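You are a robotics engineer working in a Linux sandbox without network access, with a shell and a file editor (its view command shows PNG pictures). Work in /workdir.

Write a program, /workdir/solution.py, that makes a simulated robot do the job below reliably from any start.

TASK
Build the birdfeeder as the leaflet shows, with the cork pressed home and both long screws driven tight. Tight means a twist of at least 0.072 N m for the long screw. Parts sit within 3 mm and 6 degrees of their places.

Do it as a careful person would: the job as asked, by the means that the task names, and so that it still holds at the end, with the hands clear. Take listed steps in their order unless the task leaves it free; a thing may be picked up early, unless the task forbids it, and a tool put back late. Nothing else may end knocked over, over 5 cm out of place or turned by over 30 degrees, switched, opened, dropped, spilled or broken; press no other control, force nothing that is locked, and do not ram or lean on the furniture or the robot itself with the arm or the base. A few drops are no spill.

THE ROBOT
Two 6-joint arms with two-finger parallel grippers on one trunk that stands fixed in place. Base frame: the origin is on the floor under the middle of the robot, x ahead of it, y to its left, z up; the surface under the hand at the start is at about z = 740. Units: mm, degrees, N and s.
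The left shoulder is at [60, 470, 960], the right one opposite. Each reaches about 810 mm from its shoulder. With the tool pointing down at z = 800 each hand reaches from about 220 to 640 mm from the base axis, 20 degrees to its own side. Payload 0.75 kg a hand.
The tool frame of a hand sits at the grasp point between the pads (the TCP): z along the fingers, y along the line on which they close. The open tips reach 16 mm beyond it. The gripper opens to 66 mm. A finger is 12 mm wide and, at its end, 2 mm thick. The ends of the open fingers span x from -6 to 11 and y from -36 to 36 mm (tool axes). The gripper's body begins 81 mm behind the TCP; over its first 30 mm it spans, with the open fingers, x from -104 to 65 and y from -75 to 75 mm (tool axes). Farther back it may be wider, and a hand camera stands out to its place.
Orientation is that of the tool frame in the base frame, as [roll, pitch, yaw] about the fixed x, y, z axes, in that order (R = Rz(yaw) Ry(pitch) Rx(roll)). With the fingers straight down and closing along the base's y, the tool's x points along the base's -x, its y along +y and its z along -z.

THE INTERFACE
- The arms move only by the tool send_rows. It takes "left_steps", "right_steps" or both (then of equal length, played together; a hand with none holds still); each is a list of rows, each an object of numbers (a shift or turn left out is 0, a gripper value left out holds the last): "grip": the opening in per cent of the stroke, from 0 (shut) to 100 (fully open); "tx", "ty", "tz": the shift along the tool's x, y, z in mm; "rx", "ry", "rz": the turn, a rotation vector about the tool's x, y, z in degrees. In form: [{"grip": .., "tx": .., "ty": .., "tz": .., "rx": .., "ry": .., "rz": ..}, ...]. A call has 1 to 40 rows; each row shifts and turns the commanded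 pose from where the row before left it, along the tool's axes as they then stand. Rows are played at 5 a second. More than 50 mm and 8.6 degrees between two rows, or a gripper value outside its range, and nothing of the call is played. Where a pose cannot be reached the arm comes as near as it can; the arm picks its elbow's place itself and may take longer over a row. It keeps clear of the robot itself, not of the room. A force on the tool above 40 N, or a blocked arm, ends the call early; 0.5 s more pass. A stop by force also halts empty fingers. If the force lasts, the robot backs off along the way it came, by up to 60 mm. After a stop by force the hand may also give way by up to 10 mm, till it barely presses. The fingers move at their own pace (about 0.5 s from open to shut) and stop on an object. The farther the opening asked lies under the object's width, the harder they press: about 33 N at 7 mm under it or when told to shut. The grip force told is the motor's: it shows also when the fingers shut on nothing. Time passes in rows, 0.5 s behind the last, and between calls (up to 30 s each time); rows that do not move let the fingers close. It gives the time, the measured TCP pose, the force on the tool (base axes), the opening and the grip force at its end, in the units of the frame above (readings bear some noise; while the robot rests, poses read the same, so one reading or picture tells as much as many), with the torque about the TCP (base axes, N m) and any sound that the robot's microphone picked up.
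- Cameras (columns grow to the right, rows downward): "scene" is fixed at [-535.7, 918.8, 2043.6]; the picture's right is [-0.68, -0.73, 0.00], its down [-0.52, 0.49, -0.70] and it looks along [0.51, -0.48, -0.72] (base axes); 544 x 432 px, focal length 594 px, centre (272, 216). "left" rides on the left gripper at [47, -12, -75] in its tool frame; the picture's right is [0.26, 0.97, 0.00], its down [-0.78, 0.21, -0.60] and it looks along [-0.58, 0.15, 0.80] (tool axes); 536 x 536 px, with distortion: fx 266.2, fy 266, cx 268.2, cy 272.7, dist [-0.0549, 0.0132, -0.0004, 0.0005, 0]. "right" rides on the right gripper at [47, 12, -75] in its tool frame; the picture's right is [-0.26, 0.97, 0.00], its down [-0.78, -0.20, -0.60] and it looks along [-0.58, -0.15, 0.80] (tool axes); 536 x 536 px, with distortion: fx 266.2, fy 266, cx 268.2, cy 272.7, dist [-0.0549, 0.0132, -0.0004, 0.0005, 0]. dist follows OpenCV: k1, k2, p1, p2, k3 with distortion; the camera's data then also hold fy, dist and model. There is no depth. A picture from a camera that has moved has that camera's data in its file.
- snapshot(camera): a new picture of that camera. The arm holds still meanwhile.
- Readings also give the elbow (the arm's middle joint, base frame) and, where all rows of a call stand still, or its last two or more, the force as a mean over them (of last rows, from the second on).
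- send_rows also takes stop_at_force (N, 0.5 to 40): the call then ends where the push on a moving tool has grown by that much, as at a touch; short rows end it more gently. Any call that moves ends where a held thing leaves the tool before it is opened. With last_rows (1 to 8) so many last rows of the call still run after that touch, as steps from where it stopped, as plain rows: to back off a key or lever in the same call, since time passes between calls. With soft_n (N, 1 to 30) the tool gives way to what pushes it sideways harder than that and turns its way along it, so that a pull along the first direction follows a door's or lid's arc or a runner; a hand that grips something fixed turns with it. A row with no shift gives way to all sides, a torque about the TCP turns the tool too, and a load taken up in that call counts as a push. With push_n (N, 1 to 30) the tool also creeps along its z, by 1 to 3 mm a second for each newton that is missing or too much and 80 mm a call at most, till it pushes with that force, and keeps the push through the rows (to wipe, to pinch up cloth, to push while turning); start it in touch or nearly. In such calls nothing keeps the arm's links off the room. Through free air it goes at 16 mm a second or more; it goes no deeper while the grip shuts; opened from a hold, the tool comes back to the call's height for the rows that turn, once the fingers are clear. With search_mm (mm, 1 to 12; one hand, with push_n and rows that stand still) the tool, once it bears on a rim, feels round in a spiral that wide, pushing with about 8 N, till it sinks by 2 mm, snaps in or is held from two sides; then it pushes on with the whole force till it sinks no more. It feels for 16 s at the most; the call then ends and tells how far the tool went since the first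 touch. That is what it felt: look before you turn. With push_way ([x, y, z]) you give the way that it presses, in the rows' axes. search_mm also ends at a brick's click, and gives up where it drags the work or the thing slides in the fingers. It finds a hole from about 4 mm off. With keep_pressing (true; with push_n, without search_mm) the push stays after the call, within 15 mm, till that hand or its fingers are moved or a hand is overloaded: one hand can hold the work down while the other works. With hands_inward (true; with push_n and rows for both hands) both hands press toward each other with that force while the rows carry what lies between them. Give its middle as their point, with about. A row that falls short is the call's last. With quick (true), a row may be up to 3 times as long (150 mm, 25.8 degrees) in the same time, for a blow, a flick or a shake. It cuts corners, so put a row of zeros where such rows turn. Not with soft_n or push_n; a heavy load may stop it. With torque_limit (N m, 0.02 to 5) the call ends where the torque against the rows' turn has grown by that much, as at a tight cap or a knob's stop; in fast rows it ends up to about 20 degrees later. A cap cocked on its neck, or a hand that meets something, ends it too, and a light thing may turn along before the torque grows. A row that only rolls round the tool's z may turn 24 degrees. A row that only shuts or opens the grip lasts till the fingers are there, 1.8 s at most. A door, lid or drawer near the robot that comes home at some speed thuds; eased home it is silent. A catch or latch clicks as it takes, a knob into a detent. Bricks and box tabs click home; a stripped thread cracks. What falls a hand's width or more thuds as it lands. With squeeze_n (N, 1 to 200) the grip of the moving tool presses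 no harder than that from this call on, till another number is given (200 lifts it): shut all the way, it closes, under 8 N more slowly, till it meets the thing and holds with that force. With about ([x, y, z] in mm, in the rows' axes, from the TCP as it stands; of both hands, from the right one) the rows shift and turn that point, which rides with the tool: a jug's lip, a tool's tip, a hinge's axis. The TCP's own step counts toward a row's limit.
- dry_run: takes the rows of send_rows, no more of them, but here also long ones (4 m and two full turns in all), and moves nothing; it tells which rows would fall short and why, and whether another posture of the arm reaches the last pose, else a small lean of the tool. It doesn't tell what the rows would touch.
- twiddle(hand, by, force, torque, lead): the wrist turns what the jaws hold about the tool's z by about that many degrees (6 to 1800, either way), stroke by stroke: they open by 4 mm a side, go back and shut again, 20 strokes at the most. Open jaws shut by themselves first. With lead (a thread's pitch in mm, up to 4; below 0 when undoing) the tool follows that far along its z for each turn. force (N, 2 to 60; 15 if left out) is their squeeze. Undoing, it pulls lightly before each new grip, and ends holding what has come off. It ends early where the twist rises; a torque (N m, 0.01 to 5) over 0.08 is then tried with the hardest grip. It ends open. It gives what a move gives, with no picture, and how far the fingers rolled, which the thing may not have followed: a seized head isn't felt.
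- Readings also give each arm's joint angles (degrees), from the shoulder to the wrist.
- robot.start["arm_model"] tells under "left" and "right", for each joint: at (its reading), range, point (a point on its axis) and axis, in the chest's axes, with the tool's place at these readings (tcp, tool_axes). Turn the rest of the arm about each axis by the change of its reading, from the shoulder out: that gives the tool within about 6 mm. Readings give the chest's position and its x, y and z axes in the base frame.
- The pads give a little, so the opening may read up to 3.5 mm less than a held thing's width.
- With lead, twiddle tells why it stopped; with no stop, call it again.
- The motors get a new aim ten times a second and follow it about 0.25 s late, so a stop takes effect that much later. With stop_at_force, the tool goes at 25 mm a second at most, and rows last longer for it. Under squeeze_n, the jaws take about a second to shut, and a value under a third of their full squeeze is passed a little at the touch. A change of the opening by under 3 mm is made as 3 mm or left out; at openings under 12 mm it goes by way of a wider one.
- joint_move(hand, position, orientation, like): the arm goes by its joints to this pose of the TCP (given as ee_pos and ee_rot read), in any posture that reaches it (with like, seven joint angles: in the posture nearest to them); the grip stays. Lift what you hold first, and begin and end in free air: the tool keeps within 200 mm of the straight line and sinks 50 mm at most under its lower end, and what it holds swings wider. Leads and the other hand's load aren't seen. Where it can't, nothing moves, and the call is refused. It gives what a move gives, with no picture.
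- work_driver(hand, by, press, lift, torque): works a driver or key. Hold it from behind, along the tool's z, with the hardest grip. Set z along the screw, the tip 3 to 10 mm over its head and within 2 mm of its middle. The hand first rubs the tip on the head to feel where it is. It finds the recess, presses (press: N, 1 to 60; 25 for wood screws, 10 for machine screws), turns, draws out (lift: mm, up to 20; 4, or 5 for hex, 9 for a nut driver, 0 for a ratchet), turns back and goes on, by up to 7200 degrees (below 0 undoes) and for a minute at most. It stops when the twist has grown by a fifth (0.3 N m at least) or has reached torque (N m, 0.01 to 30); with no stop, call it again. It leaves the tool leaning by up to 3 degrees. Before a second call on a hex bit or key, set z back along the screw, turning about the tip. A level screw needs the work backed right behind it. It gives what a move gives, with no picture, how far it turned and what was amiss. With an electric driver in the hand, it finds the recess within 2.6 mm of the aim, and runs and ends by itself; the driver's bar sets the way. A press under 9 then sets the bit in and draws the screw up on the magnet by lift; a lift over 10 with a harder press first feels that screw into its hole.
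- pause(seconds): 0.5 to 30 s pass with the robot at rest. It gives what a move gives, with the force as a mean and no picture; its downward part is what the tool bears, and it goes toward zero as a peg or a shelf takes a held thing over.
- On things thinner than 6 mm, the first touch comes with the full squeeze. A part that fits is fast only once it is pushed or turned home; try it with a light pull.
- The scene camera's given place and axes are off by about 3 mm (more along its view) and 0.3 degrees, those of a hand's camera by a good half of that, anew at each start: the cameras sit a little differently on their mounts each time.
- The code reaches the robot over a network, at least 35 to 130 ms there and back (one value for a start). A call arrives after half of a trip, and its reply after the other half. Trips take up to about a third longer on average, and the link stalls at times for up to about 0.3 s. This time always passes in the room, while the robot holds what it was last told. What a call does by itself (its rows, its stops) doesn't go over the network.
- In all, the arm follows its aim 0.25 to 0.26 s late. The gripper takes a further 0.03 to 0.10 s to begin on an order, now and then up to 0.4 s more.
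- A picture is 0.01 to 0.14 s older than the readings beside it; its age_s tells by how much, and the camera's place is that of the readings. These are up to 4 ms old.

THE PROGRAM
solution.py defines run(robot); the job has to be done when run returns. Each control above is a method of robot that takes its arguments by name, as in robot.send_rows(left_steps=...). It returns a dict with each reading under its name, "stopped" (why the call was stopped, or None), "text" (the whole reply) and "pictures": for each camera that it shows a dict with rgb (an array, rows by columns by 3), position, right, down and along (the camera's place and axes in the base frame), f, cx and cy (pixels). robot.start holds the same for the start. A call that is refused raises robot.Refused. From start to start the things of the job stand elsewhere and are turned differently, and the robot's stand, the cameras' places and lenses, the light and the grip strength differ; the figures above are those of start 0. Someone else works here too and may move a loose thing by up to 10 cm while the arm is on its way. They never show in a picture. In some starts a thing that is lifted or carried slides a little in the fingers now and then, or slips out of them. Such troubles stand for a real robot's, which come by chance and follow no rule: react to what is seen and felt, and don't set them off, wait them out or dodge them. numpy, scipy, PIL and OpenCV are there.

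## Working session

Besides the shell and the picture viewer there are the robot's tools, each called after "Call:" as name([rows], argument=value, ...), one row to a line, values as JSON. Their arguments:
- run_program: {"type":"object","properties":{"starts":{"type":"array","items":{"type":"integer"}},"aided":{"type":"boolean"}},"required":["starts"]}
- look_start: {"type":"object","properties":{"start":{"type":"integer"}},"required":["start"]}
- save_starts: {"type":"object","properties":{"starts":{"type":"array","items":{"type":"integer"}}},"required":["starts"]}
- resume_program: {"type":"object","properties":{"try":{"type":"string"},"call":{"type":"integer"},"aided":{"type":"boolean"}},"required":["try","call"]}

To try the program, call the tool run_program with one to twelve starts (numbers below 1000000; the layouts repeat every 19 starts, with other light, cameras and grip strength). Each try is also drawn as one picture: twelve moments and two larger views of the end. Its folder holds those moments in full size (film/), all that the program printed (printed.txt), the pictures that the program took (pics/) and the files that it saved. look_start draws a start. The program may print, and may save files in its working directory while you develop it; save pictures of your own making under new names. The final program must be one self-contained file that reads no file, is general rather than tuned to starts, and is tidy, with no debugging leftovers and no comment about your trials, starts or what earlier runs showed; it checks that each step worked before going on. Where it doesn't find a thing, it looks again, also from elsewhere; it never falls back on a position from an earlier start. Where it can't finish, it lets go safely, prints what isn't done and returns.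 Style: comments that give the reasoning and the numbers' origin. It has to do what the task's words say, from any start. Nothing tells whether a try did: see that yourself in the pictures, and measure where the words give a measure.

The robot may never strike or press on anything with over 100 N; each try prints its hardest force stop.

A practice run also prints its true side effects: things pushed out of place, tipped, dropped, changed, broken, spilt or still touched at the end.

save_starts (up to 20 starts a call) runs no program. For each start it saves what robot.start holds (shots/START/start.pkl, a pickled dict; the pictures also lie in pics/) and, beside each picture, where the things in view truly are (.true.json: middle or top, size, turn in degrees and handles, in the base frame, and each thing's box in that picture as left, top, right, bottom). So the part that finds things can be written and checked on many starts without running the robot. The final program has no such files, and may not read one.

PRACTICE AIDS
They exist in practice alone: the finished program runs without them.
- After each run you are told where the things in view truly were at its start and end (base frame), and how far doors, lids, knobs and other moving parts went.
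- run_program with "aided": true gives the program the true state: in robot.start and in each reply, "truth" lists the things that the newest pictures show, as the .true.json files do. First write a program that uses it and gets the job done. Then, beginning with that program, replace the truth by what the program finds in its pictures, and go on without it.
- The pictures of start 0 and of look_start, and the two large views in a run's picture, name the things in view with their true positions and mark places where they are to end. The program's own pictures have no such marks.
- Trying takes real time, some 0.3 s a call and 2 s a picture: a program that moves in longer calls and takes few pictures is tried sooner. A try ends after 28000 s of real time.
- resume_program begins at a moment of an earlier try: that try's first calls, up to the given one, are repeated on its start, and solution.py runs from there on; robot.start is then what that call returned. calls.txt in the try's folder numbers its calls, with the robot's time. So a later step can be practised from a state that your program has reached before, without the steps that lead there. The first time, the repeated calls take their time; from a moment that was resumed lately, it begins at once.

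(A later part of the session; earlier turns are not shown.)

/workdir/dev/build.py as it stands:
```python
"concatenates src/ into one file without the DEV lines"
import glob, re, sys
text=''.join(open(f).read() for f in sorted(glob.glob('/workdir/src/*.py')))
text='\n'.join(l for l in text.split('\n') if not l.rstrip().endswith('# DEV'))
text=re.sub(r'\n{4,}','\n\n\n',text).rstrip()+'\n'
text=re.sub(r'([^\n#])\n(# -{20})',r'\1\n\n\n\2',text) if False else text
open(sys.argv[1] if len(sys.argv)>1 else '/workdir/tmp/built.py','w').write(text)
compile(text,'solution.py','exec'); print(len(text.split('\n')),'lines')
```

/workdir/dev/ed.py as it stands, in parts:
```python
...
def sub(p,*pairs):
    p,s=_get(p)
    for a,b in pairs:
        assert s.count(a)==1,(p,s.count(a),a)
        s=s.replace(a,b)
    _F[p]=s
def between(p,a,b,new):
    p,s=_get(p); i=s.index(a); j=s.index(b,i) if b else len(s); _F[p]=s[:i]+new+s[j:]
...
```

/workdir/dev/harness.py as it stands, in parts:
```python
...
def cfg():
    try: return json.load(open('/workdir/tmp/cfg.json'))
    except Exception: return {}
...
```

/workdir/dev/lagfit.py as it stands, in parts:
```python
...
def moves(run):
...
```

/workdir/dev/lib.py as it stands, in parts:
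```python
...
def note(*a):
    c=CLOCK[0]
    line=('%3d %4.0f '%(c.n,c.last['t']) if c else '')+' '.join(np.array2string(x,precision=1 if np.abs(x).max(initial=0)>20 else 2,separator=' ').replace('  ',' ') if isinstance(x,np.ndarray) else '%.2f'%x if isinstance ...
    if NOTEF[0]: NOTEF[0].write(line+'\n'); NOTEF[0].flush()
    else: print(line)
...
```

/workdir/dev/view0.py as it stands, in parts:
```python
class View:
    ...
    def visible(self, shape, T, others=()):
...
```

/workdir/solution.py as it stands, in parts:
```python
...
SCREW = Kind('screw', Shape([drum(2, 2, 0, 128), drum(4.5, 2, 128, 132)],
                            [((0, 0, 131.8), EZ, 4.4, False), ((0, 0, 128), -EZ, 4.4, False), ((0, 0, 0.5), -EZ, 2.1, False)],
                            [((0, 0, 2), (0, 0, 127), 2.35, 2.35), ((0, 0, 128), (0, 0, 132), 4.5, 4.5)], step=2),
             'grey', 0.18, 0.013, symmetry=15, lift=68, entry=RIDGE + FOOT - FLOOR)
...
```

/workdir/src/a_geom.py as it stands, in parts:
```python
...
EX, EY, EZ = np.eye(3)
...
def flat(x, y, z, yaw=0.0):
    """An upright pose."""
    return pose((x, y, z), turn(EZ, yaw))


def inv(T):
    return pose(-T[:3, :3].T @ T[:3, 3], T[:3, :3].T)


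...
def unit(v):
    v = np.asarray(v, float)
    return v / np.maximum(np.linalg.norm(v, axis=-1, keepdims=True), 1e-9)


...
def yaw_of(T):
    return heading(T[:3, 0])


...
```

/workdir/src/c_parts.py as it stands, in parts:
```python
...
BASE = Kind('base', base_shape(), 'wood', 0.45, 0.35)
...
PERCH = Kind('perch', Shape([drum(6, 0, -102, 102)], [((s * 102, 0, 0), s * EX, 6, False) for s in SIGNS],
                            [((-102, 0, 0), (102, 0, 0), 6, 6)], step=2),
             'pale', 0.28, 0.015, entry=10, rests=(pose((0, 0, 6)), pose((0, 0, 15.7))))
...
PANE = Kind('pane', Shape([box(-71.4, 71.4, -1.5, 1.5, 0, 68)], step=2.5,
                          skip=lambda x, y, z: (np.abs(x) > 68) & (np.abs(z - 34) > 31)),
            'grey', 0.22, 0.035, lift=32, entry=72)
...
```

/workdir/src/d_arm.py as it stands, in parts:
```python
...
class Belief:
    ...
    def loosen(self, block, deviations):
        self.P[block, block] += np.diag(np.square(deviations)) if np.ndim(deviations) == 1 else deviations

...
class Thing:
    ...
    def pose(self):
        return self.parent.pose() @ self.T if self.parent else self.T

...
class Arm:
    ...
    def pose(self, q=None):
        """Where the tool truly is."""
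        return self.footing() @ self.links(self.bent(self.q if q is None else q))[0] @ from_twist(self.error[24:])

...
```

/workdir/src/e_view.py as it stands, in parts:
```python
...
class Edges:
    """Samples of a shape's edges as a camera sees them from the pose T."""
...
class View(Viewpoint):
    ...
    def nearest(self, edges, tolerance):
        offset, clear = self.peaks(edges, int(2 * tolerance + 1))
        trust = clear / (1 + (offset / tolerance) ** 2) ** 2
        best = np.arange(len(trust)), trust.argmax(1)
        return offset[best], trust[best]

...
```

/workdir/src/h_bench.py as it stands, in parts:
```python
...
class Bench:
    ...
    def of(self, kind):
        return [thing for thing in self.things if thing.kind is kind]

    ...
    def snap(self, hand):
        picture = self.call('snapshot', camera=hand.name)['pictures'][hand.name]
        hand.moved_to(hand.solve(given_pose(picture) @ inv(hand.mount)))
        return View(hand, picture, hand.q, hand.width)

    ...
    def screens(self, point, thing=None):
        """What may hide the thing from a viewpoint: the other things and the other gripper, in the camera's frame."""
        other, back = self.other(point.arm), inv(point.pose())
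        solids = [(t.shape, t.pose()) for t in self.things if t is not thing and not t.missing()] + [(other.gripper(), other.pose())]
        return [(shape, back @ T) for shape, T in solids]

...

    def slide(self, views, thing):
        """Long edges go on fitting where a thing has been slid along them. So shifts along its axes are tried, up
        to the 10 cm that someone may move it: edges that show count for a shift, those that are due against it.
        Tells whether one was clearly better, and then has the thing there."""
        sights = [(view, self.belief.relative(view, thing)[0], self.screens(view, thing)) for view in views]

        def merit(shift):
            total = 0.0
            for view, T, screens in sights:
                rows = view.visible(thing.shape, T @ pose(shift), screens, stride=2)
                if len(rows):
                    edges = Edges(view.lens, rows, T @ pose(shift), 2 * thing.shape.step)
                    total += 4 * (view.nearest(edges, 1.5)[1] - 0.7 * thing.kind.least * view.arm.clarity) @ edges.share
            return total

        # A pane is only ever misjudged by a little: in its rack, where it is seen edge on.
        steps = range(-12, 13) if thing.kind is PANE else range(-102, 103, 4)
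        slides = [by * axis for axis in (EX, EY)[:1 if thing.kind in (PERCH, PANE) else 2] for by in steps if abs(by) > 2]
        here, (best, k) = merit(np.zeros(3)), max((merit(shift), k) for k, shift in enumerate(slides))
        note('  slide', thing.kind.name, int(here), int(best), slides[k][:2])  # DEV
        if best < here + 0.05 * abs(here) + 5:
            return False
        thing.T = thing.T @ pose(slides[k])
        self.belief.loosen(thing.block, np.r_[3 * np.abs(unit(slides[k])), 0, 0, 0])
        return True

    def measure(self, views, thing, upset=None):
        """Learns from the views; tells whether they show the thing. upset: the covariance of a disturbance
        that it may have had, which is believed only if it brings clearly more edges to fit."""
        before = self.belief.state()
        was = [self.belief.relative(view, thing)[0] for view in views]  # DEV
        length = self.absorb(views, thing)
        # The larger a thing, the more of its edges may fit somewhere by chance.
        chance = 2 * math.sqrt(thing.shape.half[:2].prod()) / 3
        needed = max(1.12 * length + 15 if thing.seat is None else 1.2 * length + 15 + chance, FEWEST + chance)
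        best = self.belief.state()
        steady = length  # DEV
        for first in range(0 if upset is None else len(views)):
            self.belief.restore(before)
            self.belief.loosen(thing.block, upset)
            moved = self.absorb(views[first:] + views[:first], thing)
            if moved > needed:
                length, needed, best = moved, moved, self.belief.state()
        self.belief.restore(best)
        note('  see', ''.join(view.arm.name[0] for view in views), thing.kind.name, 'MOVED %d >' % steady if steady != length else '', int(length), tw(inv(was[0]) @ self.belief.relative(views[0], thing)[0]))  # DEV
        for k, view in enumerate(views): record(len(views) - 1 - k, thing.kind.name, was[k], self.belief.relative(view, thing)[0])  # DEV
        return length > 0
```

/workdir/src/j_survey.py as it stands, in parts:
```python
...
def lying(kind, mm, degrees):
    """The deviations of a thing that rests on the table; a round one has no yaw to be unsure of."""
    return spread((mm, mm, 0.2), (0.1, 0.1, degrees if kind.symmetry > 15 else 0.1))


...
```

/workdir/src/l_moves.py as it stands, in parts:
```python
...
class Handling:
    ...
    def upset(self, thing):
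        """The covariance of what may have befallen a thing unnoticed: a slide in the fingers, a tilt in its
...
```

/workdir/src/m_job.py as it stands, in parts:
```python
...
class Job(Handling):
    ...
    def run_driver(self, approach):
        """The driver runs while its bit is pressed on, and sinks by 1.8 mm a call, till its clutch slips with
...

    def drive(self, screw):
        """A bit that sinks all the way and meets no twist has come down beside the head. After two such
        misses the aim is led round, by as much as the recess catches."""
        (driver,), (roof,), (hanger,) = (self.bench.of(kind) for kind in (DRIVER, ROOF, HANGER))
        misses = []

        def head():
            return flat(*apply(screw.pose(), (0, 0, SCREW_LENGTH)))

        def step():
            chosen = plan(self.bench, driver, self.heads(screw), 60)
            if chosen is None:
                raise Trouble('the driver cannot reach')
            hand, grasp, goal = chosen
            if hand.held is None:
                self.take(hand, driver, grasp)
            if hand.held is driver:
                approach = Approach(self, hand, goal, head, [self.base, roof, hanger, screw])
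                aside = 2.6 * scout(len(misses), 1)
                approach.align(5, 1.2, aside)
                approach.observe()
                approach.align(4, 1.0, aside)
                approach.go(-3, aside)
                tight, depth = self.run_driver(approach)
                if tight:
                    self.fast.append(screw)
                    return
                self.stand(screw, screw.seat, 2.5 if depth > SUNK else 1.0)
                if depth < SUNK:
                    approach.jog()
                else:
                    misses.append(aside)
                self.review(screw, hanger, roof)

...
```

View /workdir/tmp/a.png

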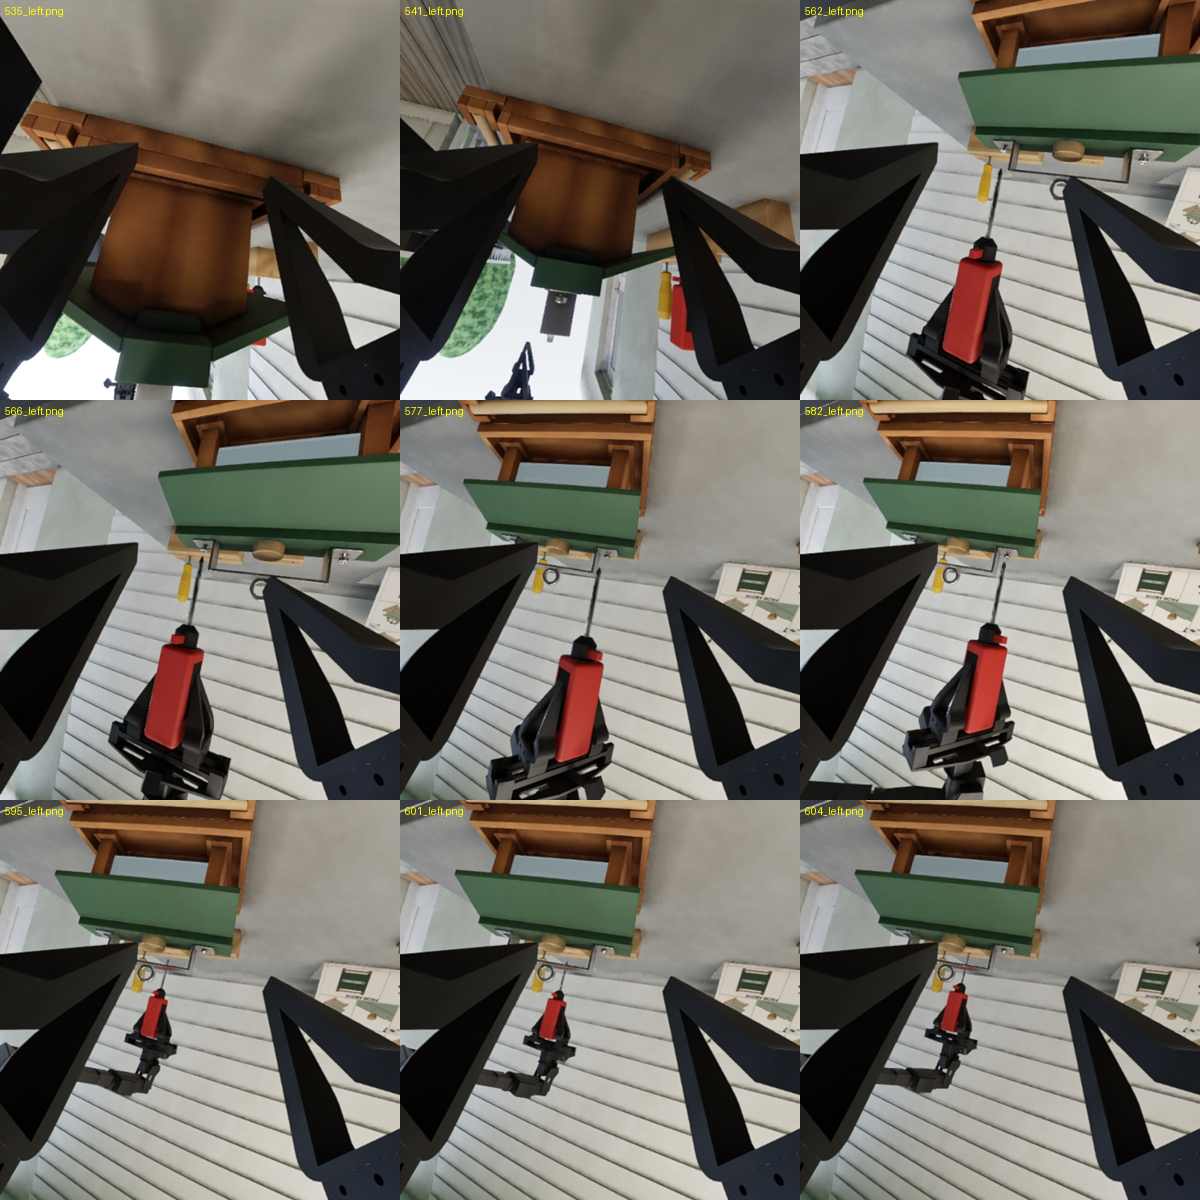

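```bash
cd /workdir; cat > tmp/e.py <<'E'
exec(open('dev/ed.py').read())
between('h_bench.py','    def slide(self, views, thing):','    def measure(self','''    def shift(self, views, thing, moves):
        """For what the usual search misses: tries the moves, given in the thing's frame. Edges that show count for
        a move, those that are due against it. Tells whether one was clearly better, and then has the thing there."""
        start = thing.T

        def merit(move):
            thing.T, total = start @ move, 0.0
            for view in views:
                T = inv(view.pose()) @ thing.pose()
                rows = view.visible(thing.shape, T, self.screens(view, thing), stride=2)
                if len(rows):
                    edges = Edges(view.lens, rows, T, 2 * thing.shape.step)
                    total += 4 * (view.nearest(edges, 1.5)[1] - 0.7 * thing.kind.least * view.arm.clarity) @ edges.share
            return total

        (best, k), here = max((merit(move), k) for k, move in enumerate(moves)), merit(np.eye(4))
        note('  slide', thing.kind.name, int(here), int(best), tw(moves[k]))  # DEV
        if best < here + 0.05 * abs(here) + 5:
            return False
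        thing.T = start @ moves[k]
        self.belief.loosen(thing.block, np.r_[3 * np.abs(unit(moves[k][:3, 3])), 0, 0, 0])
        return True

    def slide(self, views, thing):
        """Long edges go on fitting where a thing has been slid along them, by up to the 10 cm that someone may
        move it. A pane is only ever misjudged by a little: in its rack, where it is seen edge on."""
        steps = range(-12, 13) if thing.kind is PANE else range(-102, 103, 4)
        axes = [EX] if thing.kind in (PERCH, PANE) else [EX, EY]
        return self.shift(views, thing, [pose(by * axis) for axis in axes for by in steps if abs(by) > 2])

''')
sub('m_job.py',
('''    def drive(self, screw):
''','''    def follow_feeder(self, eyes, screw):
        """The clutch's twist is about as much as the table's friction bears, so the whole feeder may have
        turned clockwise round the screw. The steps are 2.5 mm at its far corners."""
        views = [self.bench.snap(hand) for hand in eyes]
        self.bench.shift(views, self.base, [screw.seat @ flat(0, 0, 0, -by) @ inv(screw.seat) for by in np.arange(2, 60, 0.7)])
        self.belief.loosen(self.base.block, lying(BASE, 1.5, 0.7))
        self.bench.measure(views, self.base, self.upset(self.base))
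        note('followed', self.base.T[:3, 3], yaw_of(self.base.T))  # DEV

    def drive(self, screw):
'''),
('''                tight, depth = self.run_driver(approach)
''','''                tight, depth = self.run_driver(approach)
                self.follow_feeder(approach.eyes, screw)
'''))
E
python tmp/e.py; cat dev/ed.py; cat tmp/stub.py; sed -n 1,200p dev/harness.py | grep -n "patch\|resume" 
```

```text
"edits are kept in memory and written at exit only if all of them applied"
import atexit, sys
_F={}
def _get(p):
    p='/workdir/src/'+p+('' if p.endswith('.py') else '.py')
    if p not in _F: _F[p]=open(p).read()
    return p,_F[p]
def sub(p,*pairs):
    p,s=_get(p)
    for a,b in pairs:
        assert s.count(a)==1,(p,s.count(a),a)
        s=s.replace(a,b)
    _F[p]=s
def between(p,a,b,new):
    p,s=_get(p); i=s.index(a); j=s.index(b,i) if b else len(s); _F[p]=s[:i]+new+s[j:]
def _write():
    if not hasattr(sys,'last_value'):
        for p,s in _F.items(): open(p,'w').write(s)
atexit.register(_write)
import sys
sys.path.insert(0,'/workdir/dev')
from harness import run
1:"dev only: runs the job with logging and checkpoints; tmp/resume.txt names a checkpoint to go on from"
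47:    ck=cfg().get('resume')
52:        ck=min(ck,key=lambda c:abs(when(c)-robot.start['t'])) if isinstance(ck,list) else ck; print('resumed',ck)
55:        exec(cfg().get('patch',''),vars(sol),{'job':job})
```

```bash
cd /workdir; cat > tmp/e.py <<'E'
exec(open('dev/ed.py').read())
sub('h_bench.py',
('''        (best, k), here = max((merit(move), k) for k, move in enumerate(moves)), merit(np.eye(4))
''','''        here, (best, k) = merit(np.eye(4)), max((merit(move), k) for k, move in enumerate(moves))
'''),
('''        if best < here + 0.05 * abs(here) + 5:
            return False
        thing.T = start @ moves[k]
        self.belief.loosen(thing.block, np.r_[3 * np.abs(unit(moves[k][:3, 3])), 0, 0, 0])
        return True
''','''        moved = best > here + 0.05 * abs(here) + 5
        thing.T = start @ moves[k] if moved else start
        self.belief.loosen(thing.block, moved * np.r_[3 * np.abs(unit(moves[k][:3, 3])), 0, 0, 0])
        return moved
'''))
E
python tmp/e.py; cp tmp/stub.py solution.py; python - <<'E'
import json
json.dump({"troubles":8,"resume":"059_start185/ck518.pk","stage":12,"patch":"S=sorted(job.bench.of(SCREW),key=lambda s:s.pose()[1,3]); job.follow_feeder(job.bench.hands[::-1],S[1]); job.fast.remove(S[0]); job.drive(S[0])"},open('/workdir/tmp/cfg.json','w'))
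E
sed -n 40,75p dev/harness.py
```

```text
    with open('/workdir/tmp/lock%d'%(os.getpid()%2),'w') as f:
        try: return _find(s,*a,**k)
        finally: ctypes.CDLL('libc.so.6').malloc_trim(0)
sol.Survey.find=find
def run(robot,main=None):
    robot=W.Log(robot); sol.CLOCK[0]=robot; sol.NOTEF[0]=open('notes.txt','w'); sol.CHECK[0]=save; sol.FITF[0]=open('fits.pk','wb'); t0=time.time(); c0=time.process_time()
    ck=cfg().get('resume')
    if ck and robot.start['t']>0:
        def when(c):
            n=c.split('ck')[-1][:-3]
            return next(float(l.split()[1]) for l in open('/workdir/runs/'+c.split('/')[0]+'/notes.txt') if l.split()[0]==n)
        ck=min(ck,key=lambda c:abs(when(c)-robot.start['t'])) if isinstance(ck,list) else ck; print('resumed',ck)
        job=restore('/workdir/runs/'+ck,robot); robot.n=int(ck.split('ck')[-1][:-3])
        if 'stage' in cfg(): job.stage=cfg()['stage']
        exec(cfg().get('patch',''),vars(sol),{'job':job})
    else: job=sol.Job(robot)
    try: (main or (lambda j: j.run() if hasattr(j,'run') else j.build()))(job)
    except Stop: print('stopped by cfg')
    except Exception: print(traceback.format_exc()[-900:])
    print('calls',robot.n,'sim %.0f real %.0f cpu %.0f'%(robot.last['t'],time.time()-t0,time.process_time()-c0),'MB',__import__('resource').getrusage(0).ru_maxrss//1024)
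```

Call:
resume_program(try="059_start185", call=518, aided=true)

```text
start 185: the program ran to its end; ended at 1356 s after 43 calls; force stops 0; side effects: none; picture: runs/061_start185/film.png
truly, at the start (base frame, mm): feeder base middle [429.0, -16.0, 754.0], turned -81.0 degrees; seed wedge middle [247.0, -9.0, 756.0], turned -103.0 degrees; feeder gable middle [532.0, 421.0, 790.0], turned -55.0 degrees; clear pane middle [460.0, 215.0, 782.0], turned -90.0 degrees; feeder perch middle [250.0, 210.0, 746.0], turned -73.0 degrees; feeder gable middle [264.0, 389.0, 790.0], turned -87.0 degrees; clear pane middle [520.0, 215.0, 782.0], turned -90.0 degrees; feeder perch middle [379.0, 245.0, 746.0], turned -91.0 degrees; green feeder roof middle [303.0, -339.0, 761.0], turned -97.0 degrees; feeder hanger middle [446.0, -258.0, 771.0], turned -83.0 degrees; filler cork middle [592.0, 11.0, 752.0], turned -2.0 degrees; long screw middle [530.0, -210.0, 812.0], turned -90.0 degrees; long screw middle [530.0, -260.0, 812.0], turned -90.0 degrees; electric cross screwdriver middle [529.0, -382.0, 899.0], turned -90.0 degrees; way bar (green end pushed in: it drives in; red: o middle [524.0, -382.0, 848.0], slid to 5.0 (shut -5.0, open 5.0); leaflet middle [724.0, 42.0, 873.0], turned -90.0 degrees
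truly, at the end (base frame, mm): feeder base middle [309.0, -166.0, 754.0], turned -120.0 degrees; seed wedge middle [309.0, -165.0, 772.0], turned -120.0 degrees; feeder gable middle [347.0, -101.0, 806.0], turned -120.0 degrees; feeder perch middle [390.0, -214.0, 756.0], turned 60.0 degrees; feeder gable middle [272.0, -231.0, 806.0], turned 60.0 degrees; clear pane middle [279.0, -148.0, 812.0], turned -120.0 degrees; feeder perch middle [228.0, -118.0, 756.0], turned -120.0 degrees; green feeder roof middle [310.0, -166.0, 853.0], turned -120.0 degrees; feeder hanger middle [310.0, -167.0, 905.0], turned 60.0 degrees; filler cork middle [310.0, -166.0, 874.0], turned -34.0 degrees; electric cross screwdriver middle [528.0, -383.0, 899.0], turned -91.0 degrees; cross screwdriver middle [530.0, -466.0, 841.0], turned -90.0 degrees; way bar (green end pushed in: it drives in; red: o middle [524.0, -383.0, 848.0], slid to 5.0 (shut -5.0, open 5.0); electric cross screwdriver shaft middle [530.0, -383.0, 795.0], turned to -4846.7 degrees (shut 0.0, open 360.0)
truly, parts that move: way bar (green end pushed in: it drives in; red: o slides from -5 (shut) to 5 (open) mm: 5 at the start, 5 to 5 on the way, 5 at the end; electric cross screwdriver shaft turns from 0 (shut) to 360 (open) degrees: 0 at the start, -4846.7 to 0 on the way, -4846.7 at the end
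resumed 059_start185/ck518.pk
The birdfeeder is built.
calls 561 sim 1356 real 111 cpu 6 MB 119
```

```bash
cd /workdir; grep -v "  see\|settle\|  go" runs/061_start185/notes.txt | cut -c1-170 | head -30
```

```text
520 1253   slide base -297 36 [ 9.2 35.9  0.  0.  0. -28.6]
520 1253 followed [ 312. -161.6 740.1] 60.95
520 1253 ===== driving a screw
520 1253 plan driver right cost 0.02 grasp [ 0.  0. -90.] odd goal [ 275.3 -227.5 886. ] 90.00 0.00
525 1272 watch left 9 [1.83 1.91 1.99]
528 1280   off [-2.8 -6.1 21.5 -1.9 0.4 0.4] sd [0.53 0.48 0.21 0.21 0.22 0.63]
532 1287   off [-2.13 -0.04 5.46 -0.19 0.11 -0.11] sd [0.38 0.35 0.16 0.15 0.16 0.48]
536 1297 heard click
536 1297 drive 0 None [0.08, -0.09, 0.45] [6.1, 4.2, 9.6] 9.39 [ 1.12 0.15 -7.44 -1.37 -1.22 0.62]
539 1298   slide base 53 8 [-0.05 -2.62 0.  0.  0.  -2. ]
539 1298 followed [ 311.1 -162.5 740. ] 60.47
540 1307 ===== putting the driver away
542 1314 watch left 1 [2.42]
544 1314   off [-3.9 -0.9 84.2 -0.4 0.4 -0.1] sd [0.68 1.8 0.37 0.79 0.33 0.89]
549 1321   off [-1.5 -0.5 66.4 -0.2 0.1 -0. ] sd [0.49 1.31 0.31 0.58 0.26 0.71]
```

```bash
cd /workdir; echo '{"troubles":8}' > tmp/cfg.json; ls -d runs/0[345]*/ | wc -l; grep -H "TROUBLE" runs/0[345]*/notes.txt | grep -i "left\b.*tool\|slip\|lost\|no longer\|gone" | cut -c1-190 | head -50; echo; grep -L "birdfeeder is built" runs/0[45]*/printed.txt | while read f; do echo "$f $(grep -h 'Stopped\|Error\|stopped by' $f | cut -c1-90)"; done
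```

```text
122
runs/030_start85/notes.txt:180  425 TROUBLE the perch the left arm was stopped: stopped in row 3 (left hand): the held thing left the tool; the commanded pose is now the measured one
runs/030_start85/notes.txt:245  578 TROUBLE the perch the perch is lost
runs/030_start88/notes.txt:222  542 TROUBLE the gable the left arm was stopped: stopped in row 10 (left hand): the held thing left the tool; the commanded pose is now the measured one
runs/030_start88/notes.txt:266  626 TROUBLE the gable the gable is lost
runs/030_start88/notes.txt:315  725 TROUBLE the gable the gable is lost
runs/030_start88/notes.txt:368  827 TROUBLE the gable the gable is lost
runs/030_start88/notes.txt:426  946 TROUBLE the gable the gable is lost
runs/030_start88/notes.txt:487 1072 TROUBLE the gable the gable is lost
runs/030_start88/notes.txt:546 1192 TROUBLE the gable the gable is lost
runs/030_start88/notes.txt:601 1313 TROUBLE the gable the gable is lost
runs/030_start97/notes.txt:356  856 TROUBLE the cork the cork is lost
runs/031_start85/notes.txt:272  604 TROUBLE the perch the perch is lost
runs/032_start66/notes.txt:206  498 TROUBLE the perch the perch is lost
runs/041_start116/notes.txt:189  488 TROUBLE the gable the left arm was stopped: stopped in row 5 (left hand): the held thing left the tool; the commanded pose is now the measured one
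runs/042_start122/notes.txt:296  700 TROUBLE the roof the right arm was stopped: stopped in row 8 (right hand): the held thing left the tool; the commanded pose is now the measured one
runs/043_start129/notes.txt:206  511 TROUBLE the perch the perch is lost
runs/043_start133/notes.txt:186  444 TROUBLE the gable the left arm was stopped: stopped in row 8 (left hand): the held thing left the tool; the commanded pose is now the measured one
runs/043_start137/notes.txt:316  800 TROUBLE the roof the right arm was stopped: stopped in row 8 (right hand): the held thing left the tool; the commanded pose is now the measured one
runs/054_start144/notes.txt:205  506 TROUBLE the gable the left arm was stopped: stopped in row 8 (left hand): the held thing left the tool; the commanded pose is now the measured one
runs/054_start147/notes.txt: 45  140 TROUBLE the base the left arm was stopped: stopped in row 8 (left hand): the held thing left the tool; the commanded pose is now the measured one
runs/054_start148/notes.txt: 39  124 TROUBLE the base the left arm was stopped: stopped in row 7 (left hand): the held thing left the tool; the commanded pose is now the measured one
runs/054_start148/notes.txt:181  452 TROUBLE the perch the perch is lost
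runs/055_start159/notes.txt:361  848 TROUBLE the cork the cork is lost
runs/056_start167/notes.txt:286  700 TROUBLE the roof the right arm was stopped: stopped in row 11 (right hand): the held thing left the tool; the commanded pose is now the measured one
runs/059_start181/notes.txt:105  276 TROUBLE the perch the left arm was stopped: stopped in row 1 (left hand): the held thing left the tool; the commanded pose is now the measured one

runs/041_start109/printed.txt Stopped: the left arm cannot reach. Not done: fitting the gable, fitting the pane, fitting
runs/041_start110/printed.txt Stopped: the right arm cannot reach. Not done: driving the screws.
runs/041_start111/printed.txt Stopped: gave up on the pane. Not done: fitting the pane, fitting the roof, fitting the co
runs/042_start121/printed.txt stopped by cfg
runs/043_start129/printed.txt Stopped: gave up on the perch. Not done: fitting the perch, fitting the gable, fitting the
runs/043_start140/printed.txt stopped by cfg
runs/044_start140/printed.txt stopped by cfg
runs/045_start129/printed.txt stopped by cfg
runs/046_start130/printed.txt stopped by cfg
runs/047_start130/printed.txt stopped by cfg
runs/048_start130/printed.txt stopped by cfg
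runs/049_start134/printed.txt stopped by cfg
runs/050_start130/printed.txt stopped by cfg
runs/051_start134/printed.txt stopped by cfg
runs/054_start142/printed.txt Stopped: gave up on pushing the feeder. Not done: driving the screws.
runs/054_start147/printed.txt Stopped: gave up on the wedge. Not done: fitting the wedge, fitting the perch, fitting the
runs/055_start159/printed.txt stopped by cfg
runs/055_start161/printed.txt Stopped: gave up on driving a screw. Not done: driving the screws.
runs/056_start180/printed.txt stopped by cfg
runs/057_start180/printed.txt Stopped: gave up on the pane. Not done: fitting the pane, fitting the roof, fitting the co
runs/058_start180/printed.txt stopped by cfg
```

```bash
cd /workdir; cp -r src bak/src_062; python dev/build.py /workdir/solution.py; cp solution.py bak/solution_062.py; grep -n "# DEV\|note(\|checkpoint\|record(" solution.py | head -3; python -c "import ast;ast.parse(open('solution.py').read())"
```

```text
2852 lines
```

Call:
run_program(starts=[206,207,208,209,210,211])

```text
start 206: the program ran to its end; ended at 1297 s after 528 calls; force stops 0; side effects: none; picture: runs/062_start206/film.png
truly, at the start (base frame, mm): feeder base middle [508.0, 32.0, 754.0], turned -96.0 degrees; seed wedge middle [324.0, -26.0, 756.0], turned -58.0 degrees; feeder gable middle [566.0, 476.0, 790.0], turned -120.0 degrees; clear pane middle [510.0, 265.0, 782.0], turned -90.0 degrees; feeder perch middle [295.0, 290.0, 746.0], turned -96.0 degrees; feeder gable middle [382.0, 471.0, 790.0], turned -89.0 degrees; clear pane middle [570.0, 265.0, 782.0], turned -90.0 degrees; feeder perch middle [431.0, 274.0, 746.0], turned -95.0 degrees; green feeder roof middle [346.0, -261.0, 761.0], turned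 -94.0 degrees; feeder hanger middle [649.0, -199.0, 771.0], turned -115.0 degrees; filler cork middle [493.0, -221.0, 752.0], turned -66.0 degrees; long screw middle [580.0, -160.0, 812.0], turned -90.0 degrees; long screw middle [580.0, -210.0, 812.0], turned -90.0 degrees; electric cross screwdriver middle [579.0, -333.0, 899.0], turned -90.0 degrees; way bar (green end pushed in: it drives in; red: o middle [574.0, -333.0, 848.0], slid to 5.0 (shut -5.0, open 5.0); electric cross screwdriver shaft middle [580.0, -333.0, 795.0], turned to 0.0 degrees (shut 0.0, open 360.0)
truly, at the end (base frame, mm): feeder base middle [346.0, -154.0, 754.0], turned -90.0 degrees; seed wedge middle [345.0, -153.0, 772.0], turned -90.0 degrees; feeder gable middle [346.0, -79.0, 806.0], turned -91.0 degrees; feeder perch middle [440.0, -153.0, 756.0], turned 90.0 degrees; feeder gable middle [345.0, -228.0, 806.0], turned 90.0 degrees; clear pane middle [310.0, -153.0, 812.0], turned -90.0 degrees; feeder perch middle [251.0, -152.0, 756.0], turned -90.0 degrees; green feeder roof middle [345.0, -153.0, 853.0], turned -90.0 degrees; feeder hanger middle [346.0, -153.0, 905.0], turned -91.0 degrees; filler cork middle [345.0, -153.0, 874.0], turned -95.0 degrees; long screw middle [346.0, -79.0, 815.0], turned -171.0 degrees; long screw middle [345.0, -229.0, 815.0], turned 121.0 degrees; cross screwdriver middle [580.0, -416.0, 841.0], turned -90.0 degrees; electric cross screwdriver middle [579.0, -333.0, 899.0], turned -90.0 degrees; way bar (green end pushed in: it drives in; red: o middle [574.0, -333.0, 848.0], slid to 5.0 (shut -5.0, open 5.0); electric cross screwdriver shaft middle [579.0, -333.0, 795.0], turned to -4934.8 degrees (shut 0.0, open 360.0)
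truly, parts that move: way bar (green end pushed in: it drives in; red: o slides from -5 (shut) to 5 (open) mm: 5 at the start, 5 to 5 on the way, 5 at the end; electric cross screwdriver shaft turns from 0 (shut) to 360 (open) degrees: 0 at the start, -4934.8 to 0 on the way, -4934.8 at the end
The birdfeeder is built.

start 207: the program ran to its end; ended at 1403 s after 569 calls; force stops 1, the hardest at 40 N; side effects: none; picture: runs/062_start207/film.png
truly, at the start (base frame, mm): feeder base middle [531.0, 47.0, 754.0], turned 86.0 degrees; seed wedge middle [307.0, 53.0, 756.0], turned -64.0 degrees; feeder gable middle [589.0, 406.0, 790.0], turned -65.0 degrees; clear pane middle [460.0, 265.0, 782.0], turned -90.0 degrees; feeder perch middle [220.0, 287.0, 746.0], turned -93.0 degrees; feeder gable middle [382.0, 448.0, 790.0], turned -115.0 degrees; clear pane middle [520.0, 265.0, 782.0], turned -90.0 degrees; feeder perch middle [393.0, 301.0, 746.0], turned -80.0 degrees; green feeder roof middle [301.0, -242.0, 761.0], turned -92.0 degrees; feeder hanger middle [447.0, -173.0, 771.0], turned -116.0 degrees; filler cork middle [375.0, -49.0, 752.0], turned -91.0 degrees; long screw middle [530.0, -160.0, 812.0], turned -90.0 degrees; long screw middle [530.0, -210.0, 812.0], turned -90.0 degrees; electric cross screwdriver middle [529.0, -333.0, 899.0], turned -90.0 degrees; way bar (green end pushed in: it drives in; red: o middle [524.0, -333.0, 848.0], slid to 5.0 (shut -5.0, open 5.0); cross screwdriver middle [530.0, -416.0, 841.0], turned -90.0 degrees
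truly, at the end (base frame, mm): feeder base middle [344.0, -162.0, 754.0], turned 87.0 degrees; seed wedge middle [345.0, -162.0, 772.0], turned -93.0 degrees; feeder gable middle [348.0, -87.0, 806.0], turned -93.0 degrees; feeder perch middle [250.0, -157.0, 756.0], turned -93.0 degrees; feeder gable middle [341.0, -237.0, 806.0], turned 87.0 degrees; clear pane middle [309.0, -160.0, 812.0], turned -93.0 degrees; feeder perch middle [438.0, -166.0, 756.0], turned -93.0 degrees; green feeder roof middle [345.0, -163.0, 853.0], turned -93.0 degrees; feeder hanger middle [344.0, -163.0, 905.0], turned -93.0 degrees; filler cork middle [345.0, -163.0, 874.0], turned -29.0 degrees; long screw middle [348.0, -87.0, 815.0], turned -157.0 degrees; long screw middle [341.0, -237.0, 815.0], turned 134.0 degrees; cross screwdriver middle [530.0, -416.0, 841.0], turned -90.0 degrees; electric cross screwdriver middle [532.0, -335.0, 899.0], turned -90.0 degrees; way bar (green end pushed in: it drives in; red: o middle [526.0, -334.0, 849.0], slid to 5.0 (shut -5.0, open 5.0); electric cross screwdriver shaft middle [530.0, -333.0, 795.0], turned to -4831.8 degrees (shut 0.0, open 360.0)
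truly, parts that move: way bar (green end pushed in: it drives in; red: o slides from -5 (shut) to 5 (open) mm: 5 at the start, 5 to 5 on the way, 5 at the end; electric cross screwdriver shaft turns from 0 (shut) to 360 (open) degrees: 0 at the start, -4831.8 to 0 on the way, -4831.8 at the end
the base: the left arm cannot reach
the roof: the roof does not show in the hand
the roof: the roof does not show in the hand
The birdfeeder is built.

start 208: the program ran to its end; ended at 1272 s after 500 calls; force stops 0; side effects: none; picture: runs/062_start208/film.png
truly, at the start (base frame, mm): feeder base middle [429.0, 10.0, 754.0], turned -114.0 degrees; seed wedge middle [245.0, 53.0, 756.0], turned -87.0 degrees; feeder gable middle [395.0, 445.0, 790.0], turned -56.0 degrees; clear pane middle [410.0, 265.0, 782.0], turned -90.0 degrees; feeder perch middle [205.0, 301.0, 746.0], turned -86.0 degrees; feeder gable middle [281.0, 486.0, 790.0], turned -95.0 degrees; clear pane middle [470.0, 265.0, 782.0], turned -90.0 degrees; feeder perch middle [333.0, 305.0, 746.0], turned -91.0 degrees; green feeder roof middle [266.0, -302.0, 761.0], turned -102.0 degrees; feeder hanger middle [416.0, -241.0, 771.0], turned -95.0 degrees; filler cork middle [245.0, -129.0, 752.0], turned -18.0 degrees; long screw middle [480.0, -160.0, 812.0], turned -90.0 degrees; long screw middle [480.0, -210.0, 812.0], turned -90.0 degrees; electric cross screwdriver middle [479.0, -333.0, 899.0], turned -90.0 degrees; way bar (green end pushed in: it drives in; red: o middle [474.0, -333.0, 848.0], slid to 5.0 (shut -5.0, open 5.0); cross screwdriver middle [480.0, -416.0, 841.0], turned -90.0 degrees
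truly, at the end (base frame, mm): feeder base middle [339.0, -155.0, 754.0], turned -91.0 degrees; seed wedge middle [339.0, -155.0, 772.0], turned 89.0 degrees; feeder gable middle [340.0, -80.0, 806.0], turned -91.0 degrees; feeder perch middle [433.0, -155.0, 756.0], turned -91.0 degrees; feeder gable middle [338.0, -229.0, 806.0], turned 89.0 degrees; clear pane middle [303.0, -154.0, 812.0], turned -91.0 degrees; feeder perch middle [244.0, -153.0, 756.0], turned -91.0 degrees; green feeder roof middle [339.0, -154.0, 853.0], turned 89.0 degrees; feeder hanger middle [339.0, -154.0, 905.0], turned -91.0 degrees; filler cork middle [339.0, -154.0, 874.0], turned -50.0 degrees; long screw middle [338.0, -230.0, 815.0], turned -135.0 degrees; long screw middle [340.0, -80.0, 815.0], turned -162.0 degrees; electric cross screwdriver middle [478.0, -331.0, 899.0], turned -89.0 degrees; cross screwdriver middle [480.0, -416.0, 841.0], turned -90.0 degrees; way bar (green end pushed in: it drives in; red: o middle [474.0, -332.0, 848.0], slid to 5.0 (shut -5.0, open 5.0); electric cross screwdriver shaft middle [480.0, -332.0, 795.0], turned to -4804.8 degrees (shut 0.0, open 360.0)
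truly, parts that move: way bar (green end pushed in: it drives in; red: o slides from -5 (shut) to 5 (open) mm: 5 at the start, 5 to 5 on the way, 5 at the end; electric cross screwdriver shaft turns from 0 (shut) to 360 (open) degrees: 0 at the start, -4804.8 to 0 on the way, -4804.8 at the end
The birdfeeder is built.

start 209: the program ran to its end; ended at 1305 s after 541 calls; force stops 0; side effects: none; picture: runs/062_start209/film.png
truly, at the start (base frame, mm): feeder base middle [447.0, 30.0, 754.0], turned -104.0 degrees; seed wedge middle [261.0, 10.0, 756.0], turned -78.0 degrees; feeder gable middle [453.0, 395.0, 790.0], turned -99.0 degrees; clear pane middle [410.0, 265.0, 782.0], turned -90.0 degrees; feeder perch middle [215.0, 283.0, 746.0], turned -91.0 degrees; feeder gable middle [261.0, 479.0, 790.0], turned -115.0 degrees; clear pane middle [470.0, 265.0, 782.0], turned -90.0 degrees; feeder perch middle [368.0, 313.0, 746.0], turned -92.0 degrees; green feeder roof middle [255.0, -278.0, 761.0], turned -84.0 degrees; feeder hanger middle [411.0, -225.0, 771.0], turned -105.0 degrees; filler cork middle [216.0, 136.0, 752.0], turned 28.0 degrees; long screw middle [480.0, -160.0, 812.0], turned -90.0 degrees; long screw middle [480.0, -210.0, 812.0], turned -90.0 degrees; electric cross screwdriver middle [479.0, -333.0, 899.0], turned -90.0 degrees; way bar (green end pushed in: it drives in; red: o middle [474.0, -333.0, 848.0], slid to 5.0 (shut -5.0, open 5.0); cross screwdriver middle [480.0, -416.0, 841.0], turned -90.0 degrees
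truly, at the end (base frame, mm): feeder base middle [341.0, -165.0, 754.0], turned -91.0 degrees; seed wedge middle [342.0, -165.0, 772.0], turned 88.0 degrees; feeder gable middle [343.0, -90.0, 806.0], turned -92.0 degrees; feeder perch middle [247.0, -162.0, 756.0], turned -91.0 degrees; feeder gable middle [339.0, -240.0, 806.0], turned 88.0 degrees; clear pane middle [305.0, -164.0, 812.0], turned -92.0 degrees; feeder perch middle [435.0, -167.0, 756.0], turned 89.0 degrees; green feeder roof middle [341.0, -164.0, 853.0], turned -92.0 degrees; feeder hanger middle [341.0, -165.0, 905.0], turned -92.0 degrees; filler cork middle [341.0, -164.0, 874.0], turned 56.0 degrees; long screw middle [343.0, -90.0, 815.0], turned -133.0 degrees; long screw middle [339.0, -240.0, 815.0], turned -133.0 degrees; cross screwdriver middle [480.0, -416.0, 841.0], turned -90.0 degrees; electric cross screwdriver middle [477.0, -330.0, 899.0], turned -91.0 degrees; way bar (green end pushed in: it drives in; red: o middle [473.0, -331.0, 848.0], slid to 5.0 (shut -5.0, open 5.0); electric cross screwdriver shaft middle [480.0, -332.0, 795.0], turned to -4706.9 degrees (shut 0.0, open 360.0)
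truly, parts that move: way bar (green end pushed in: it drives in; red: o slides from -5 (shut) to 5 (open) mm: 5 at the start, 5 to 5 on the way, 5 at the end; electric cross screwdriver shaft turns from 0 (shut) to 360 (open) degrees: 0 at the start, -4706.9 to 0 on the way, -4706.9 at the end
The birdfeeder is built.

start 210: the program ran to its end; ended at 1286 s after 547 calls; force stops 0; side effects: none; picture: runs/062_start210/film.png
truly, at the start (base frame, mm): feeder base middle [467.0, 62.0, 754.0], turned 90.0 degrees; seed wedge middle [246.0, 108.0, 756.0], turned -82.0 degrees; feeder gable middle [495.0, 433.0, 790.0], turned -121.0 degrees; clear pane middle [460.0, 265.0, 782.0], turned -90.0 degrees; feeder perch middle [261.0, 302.0, 746.0], turned -89.0 degrees; feeder gable middle [364.0, 489.0, 790.0], turned -107.0 degrees; clear pane middle [520.0, 265.0, 782.0], turned -90.0 degrees; feeder perch middle [390.0, 338.0, 746.0], turned -88.0 degrees; green feeder roof middle [312.0, -206.0, 761.0], turned -90.0 degrees; feeder hanger middle [444.0, -233.0, 771.0], turned -96.0 degrees; filler cork middle [489.0, -102.0, 752.0], turned 147.0 degrees; long screw middle [530.0, -160.0, 812.0], turned -90.0 degrees; long screw middle [530.0, -210.0, 812.0], turned -90.0 degrees; electric cross screwdriver middle [529.0, -332.0, 899.0], turned -90.0 degrees; leaflet middle [749.0, 279.0, 873.0], turned -100.0 degrees; electric cross screwdriver shaft middle [530.0, -332.0, 795.0], turned to 0.0 degrees (shut 0.0, open 360.0)
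truly, at the end (base frame, mm): feeder base middle [336.0, -156.0, 754.0], turned 86.0 degrees; seed wedge middle [336.0, -155.0, 772.0], turned 87.0 degrees; feeder gable middle [340.0, -80.0, 806.0], turned -94.0 degrees; feeder perch middle [242.0, -149.0, 756.0], turned -94.0 degrees; feeder gable middle [331.0, -230.0, 806.0], turned 86.0 degrees; clear pane middle [299.0, -152.0, 812.0], turned -94.0 degrees; feeder perch middle [430.0, -161.0, 756.0], turned -94.0 degrees; green feeder roof middle [336.0, -155.0, 853.0], turned -94.0 degrees; feeder hanger middle [336.0, -155.0, 905.0], turned 86.0 degrees; filler cork middle [336.0, -155.0, 874.0], turned -157.0 degrees; long screw middle [341.0, -81.0, 815.0], turned -137.0 degrees; long screw middle [331.0, -231.0, 815.0], turned -133.0 degrees; electric cross screwdriver middle [528.0, -336.0, 899.0], turned -90.0 degrees; cross screwdriver middle [530.0, -416.0, 841.0], turned -90.0 degrees; way bar (green end pushed in: it drives in; red: o middle [524.0, -334.0, 848.0], slid to 5.0 (shut -5.0, open 5.0); electric cross screwdriver shaft middle [530.0, -333.0, 795.0], turned to -4837.4 degrees (shut 0.0, open 360.0)
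truly, parts that move: electric cross screwdriver shaft turns from 0 (shut) to 360 (open) degrees: 0 at the start, -4837.4 to 0 on the way, -4837.4 at the end; way bar (green end pushed in: it drives in; red: o slides from -5 (shut) to 5 (open) mm: 5 at the start, 5 to 5 on the way, 5 at the end
The birdfeeder is built.

start 211: the program ran to its end; ended at 1714 s after 743 calls; force stops 0; side effects: none; picture: runs/062_start211/film.png
truly, at the start (base frame, mm): feeder base middle [532.0, 33.0, 754.0], turned -82.0 degrees; seed wedge middle [254.0, -25.0, 756.0], turned -67.0 degrees; feeder gable middle [478.0, 474.0, 790.0], turned -70.0 degrees; clear pane middle [460.0, 265.0, 782.0], turned -90.0 degrees; feeder perch middle [246.0, 269.0, 746.0], turned -81.0 degrees; feeder gable middle [337.0, 467.0, 790.0], turned -120.0 degrees; clear pane middle [520.0, 265.0, 782.0], turned -90.0 degrees; feeder perch middle [349.0, 290.0, 756.0], turned -90.0 degrees; green feeder roof middle [308.0, -235.0, 761.0], turned -86.0 degrees; feeder hanger middle [467.0, -261.0, 771.0], turned -95.0 degrees; filler cork middle [592.0, -157.0, 752.0], turned -120.0 degrees; long screw middle [530.0, -160.0, 812.0], turned -90.0 degrees; long screw middle [530.0, -210.0, 812.0], turned -90.0 degrees; electric cross screwdriver middle [529.0, -332.0, 899.0], turned -90.0 degrees; cross screwdriver middle [530.0, -416.0, 841.0], turned -90.0 degrees; leaflet middle [783.0, 234.0, 873.0], turned -85.0 degrees
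truly, at the end (base frame, mm): feeder base middle [340.0, -155.0, 754.0], turned -90.0 degrees; seed wedge middle [339.0, -154.0, 772.0], turned -90.0 degrees; feeder gable middle [340.0, -79.0, 806.0], turned -90.0 degrees; feeder perch middle [245.0, -153.0, 756.0], turned -90.0 degrees; feeder gable middle [340.0, -229.0, 806.0], turned 90.0 degrees; clear pane middle [304.0, -154.0, 812.0], turned -90.0 degrees; feeder perch middle [434.0, -154.0, 756.0], turned -90.0 degrees; green feeder roof middle [340.0, -154.0, 853.0], turned -90.0 degrees; feeder hanger middle [341.0, -154.0, 905.0], turned 90.0 degrees; filler cork middle [340.0, -154.0, 874.0], turned -79.0 degrees; long screw middle [339.0, -230.0, 815.0], turned 126.0 degrees; long screw middle [340.0, -80.0, 815.0], turned 175.0 degrees; electric cross screwdriver middle [527.0, -331.0, 899.0], turned -91.0 degrees; cross screwdriver middle [530.0, -416.0, 841.0], turned -90.0 degrees; way bar (green end pushed in: it drives in; red: o middle [523.0, -331.0, 848.0], slid to 5.0 (shut -5.0, open 5.0); electric cross screwdriver shaft middle [530.0, -332.0, 795.0], turned to -5195.3 degrees (shut 0.0, open 360.0)
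truly, parts that move: electric cross screwdriver shaft turns from 0 (shut) to 360 (open) degrees: 0 at the start, -5195.3 to 0 on the way, -5195.3 at the end; way bar (green end pushed in: it drives in; red: o slides from -5 (shut) to 5 (open) mm: 5 at the start, 5 to 5 on the way, 5 at the end
the screw: the screw does not go in
the screw: the screw does not go in
The birdfeeder is built.
```

```bash
cd /workdir; cmp solution.py bak/solution_062.py && echo same; grep -n -i "stop\|force" runs/062_start207/calls.txt | head; cat runs/062_start207/printed.txt; sed -n 300,345p runs/062_start207/calls.txt | tr '\n' ';'; echo; ls runs/062_start207/pics | grep png | sed -n 95,135p | tr '\n' ' '
```

```text
same
the base: the left arm cannot reach
the roof: the roof does not show in the hand
the roof: the roof does not show in the hand
The birdfeeder is built.
300 723.8 s snapshot;301 732.2 s send_rows;302 739.7 s send_rows;303 740.9 s joint_move;304 749.5 s send_rows;305 751.4 s send_rows;306 751.5 s snapshot;307 751.6 s snapshot;308 755.0 s send_rows;309 755.2 s snapshot;310 755.4 s snapshot;311 763.6 s send_rows;312 763.7 s snapshot;313 763.8 s snapshot;314 767.3 s send_rows;315 776.5 s send_rows;316 780.0 s send_rows;317 780.1 s snapshot;318 784.1 s send_rows;319 784.9 s send_rows;320 786.0 s send_rows;321 790.0 s send_rows;322 791.2 s send_rows;323 791.3 s snapshot;324 792.4 s joint_move;325 796.1 s send_rows;326 796.2 s snapshot;327 799.5 s send_rows;328 799.6 s snapshot;329 806.3 s send_rows;330 806.4 s snapshot;331 810.1 s send_rows;332 810.2 s snapshot;333 813.2 s send_rows;334 814.8 s send_rows;335 817.8 s send_rows;336 817.9 s snapshot;337 825.6 s send_rows;338 826.0 s snapshot;339 826.1 s snapshot;340 830.6 s send_rows;341 830.7 s snapshot;342 830.8 s snapshot;343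 833.8 s send_rows;344 836.2 s send_rows;345 837.0 s joint_move;
285_right.png 289_left.png 290_right.png 298_left.png 299_right.png 301_left.png 303_left.png 308_left.png 314_left.png 315_right.png 317_left.png 318_right.png 321_left.png 322_right.png 330_left.png 331_right.png 333_right.png 335_right.png 341_right.png 347_right.png 348_left.png 350_right.png 351_left.png 354_right.png 355_left.png 359_right.png 365_right.png 368_right.png 370_right.png 373_right.png 375_right.png 379_right.png 381_right.png 382_left.png 384_right.png 385_left.png 391_right.png 392_left.png 398_right.png 399_left.png 402_right.png 
```

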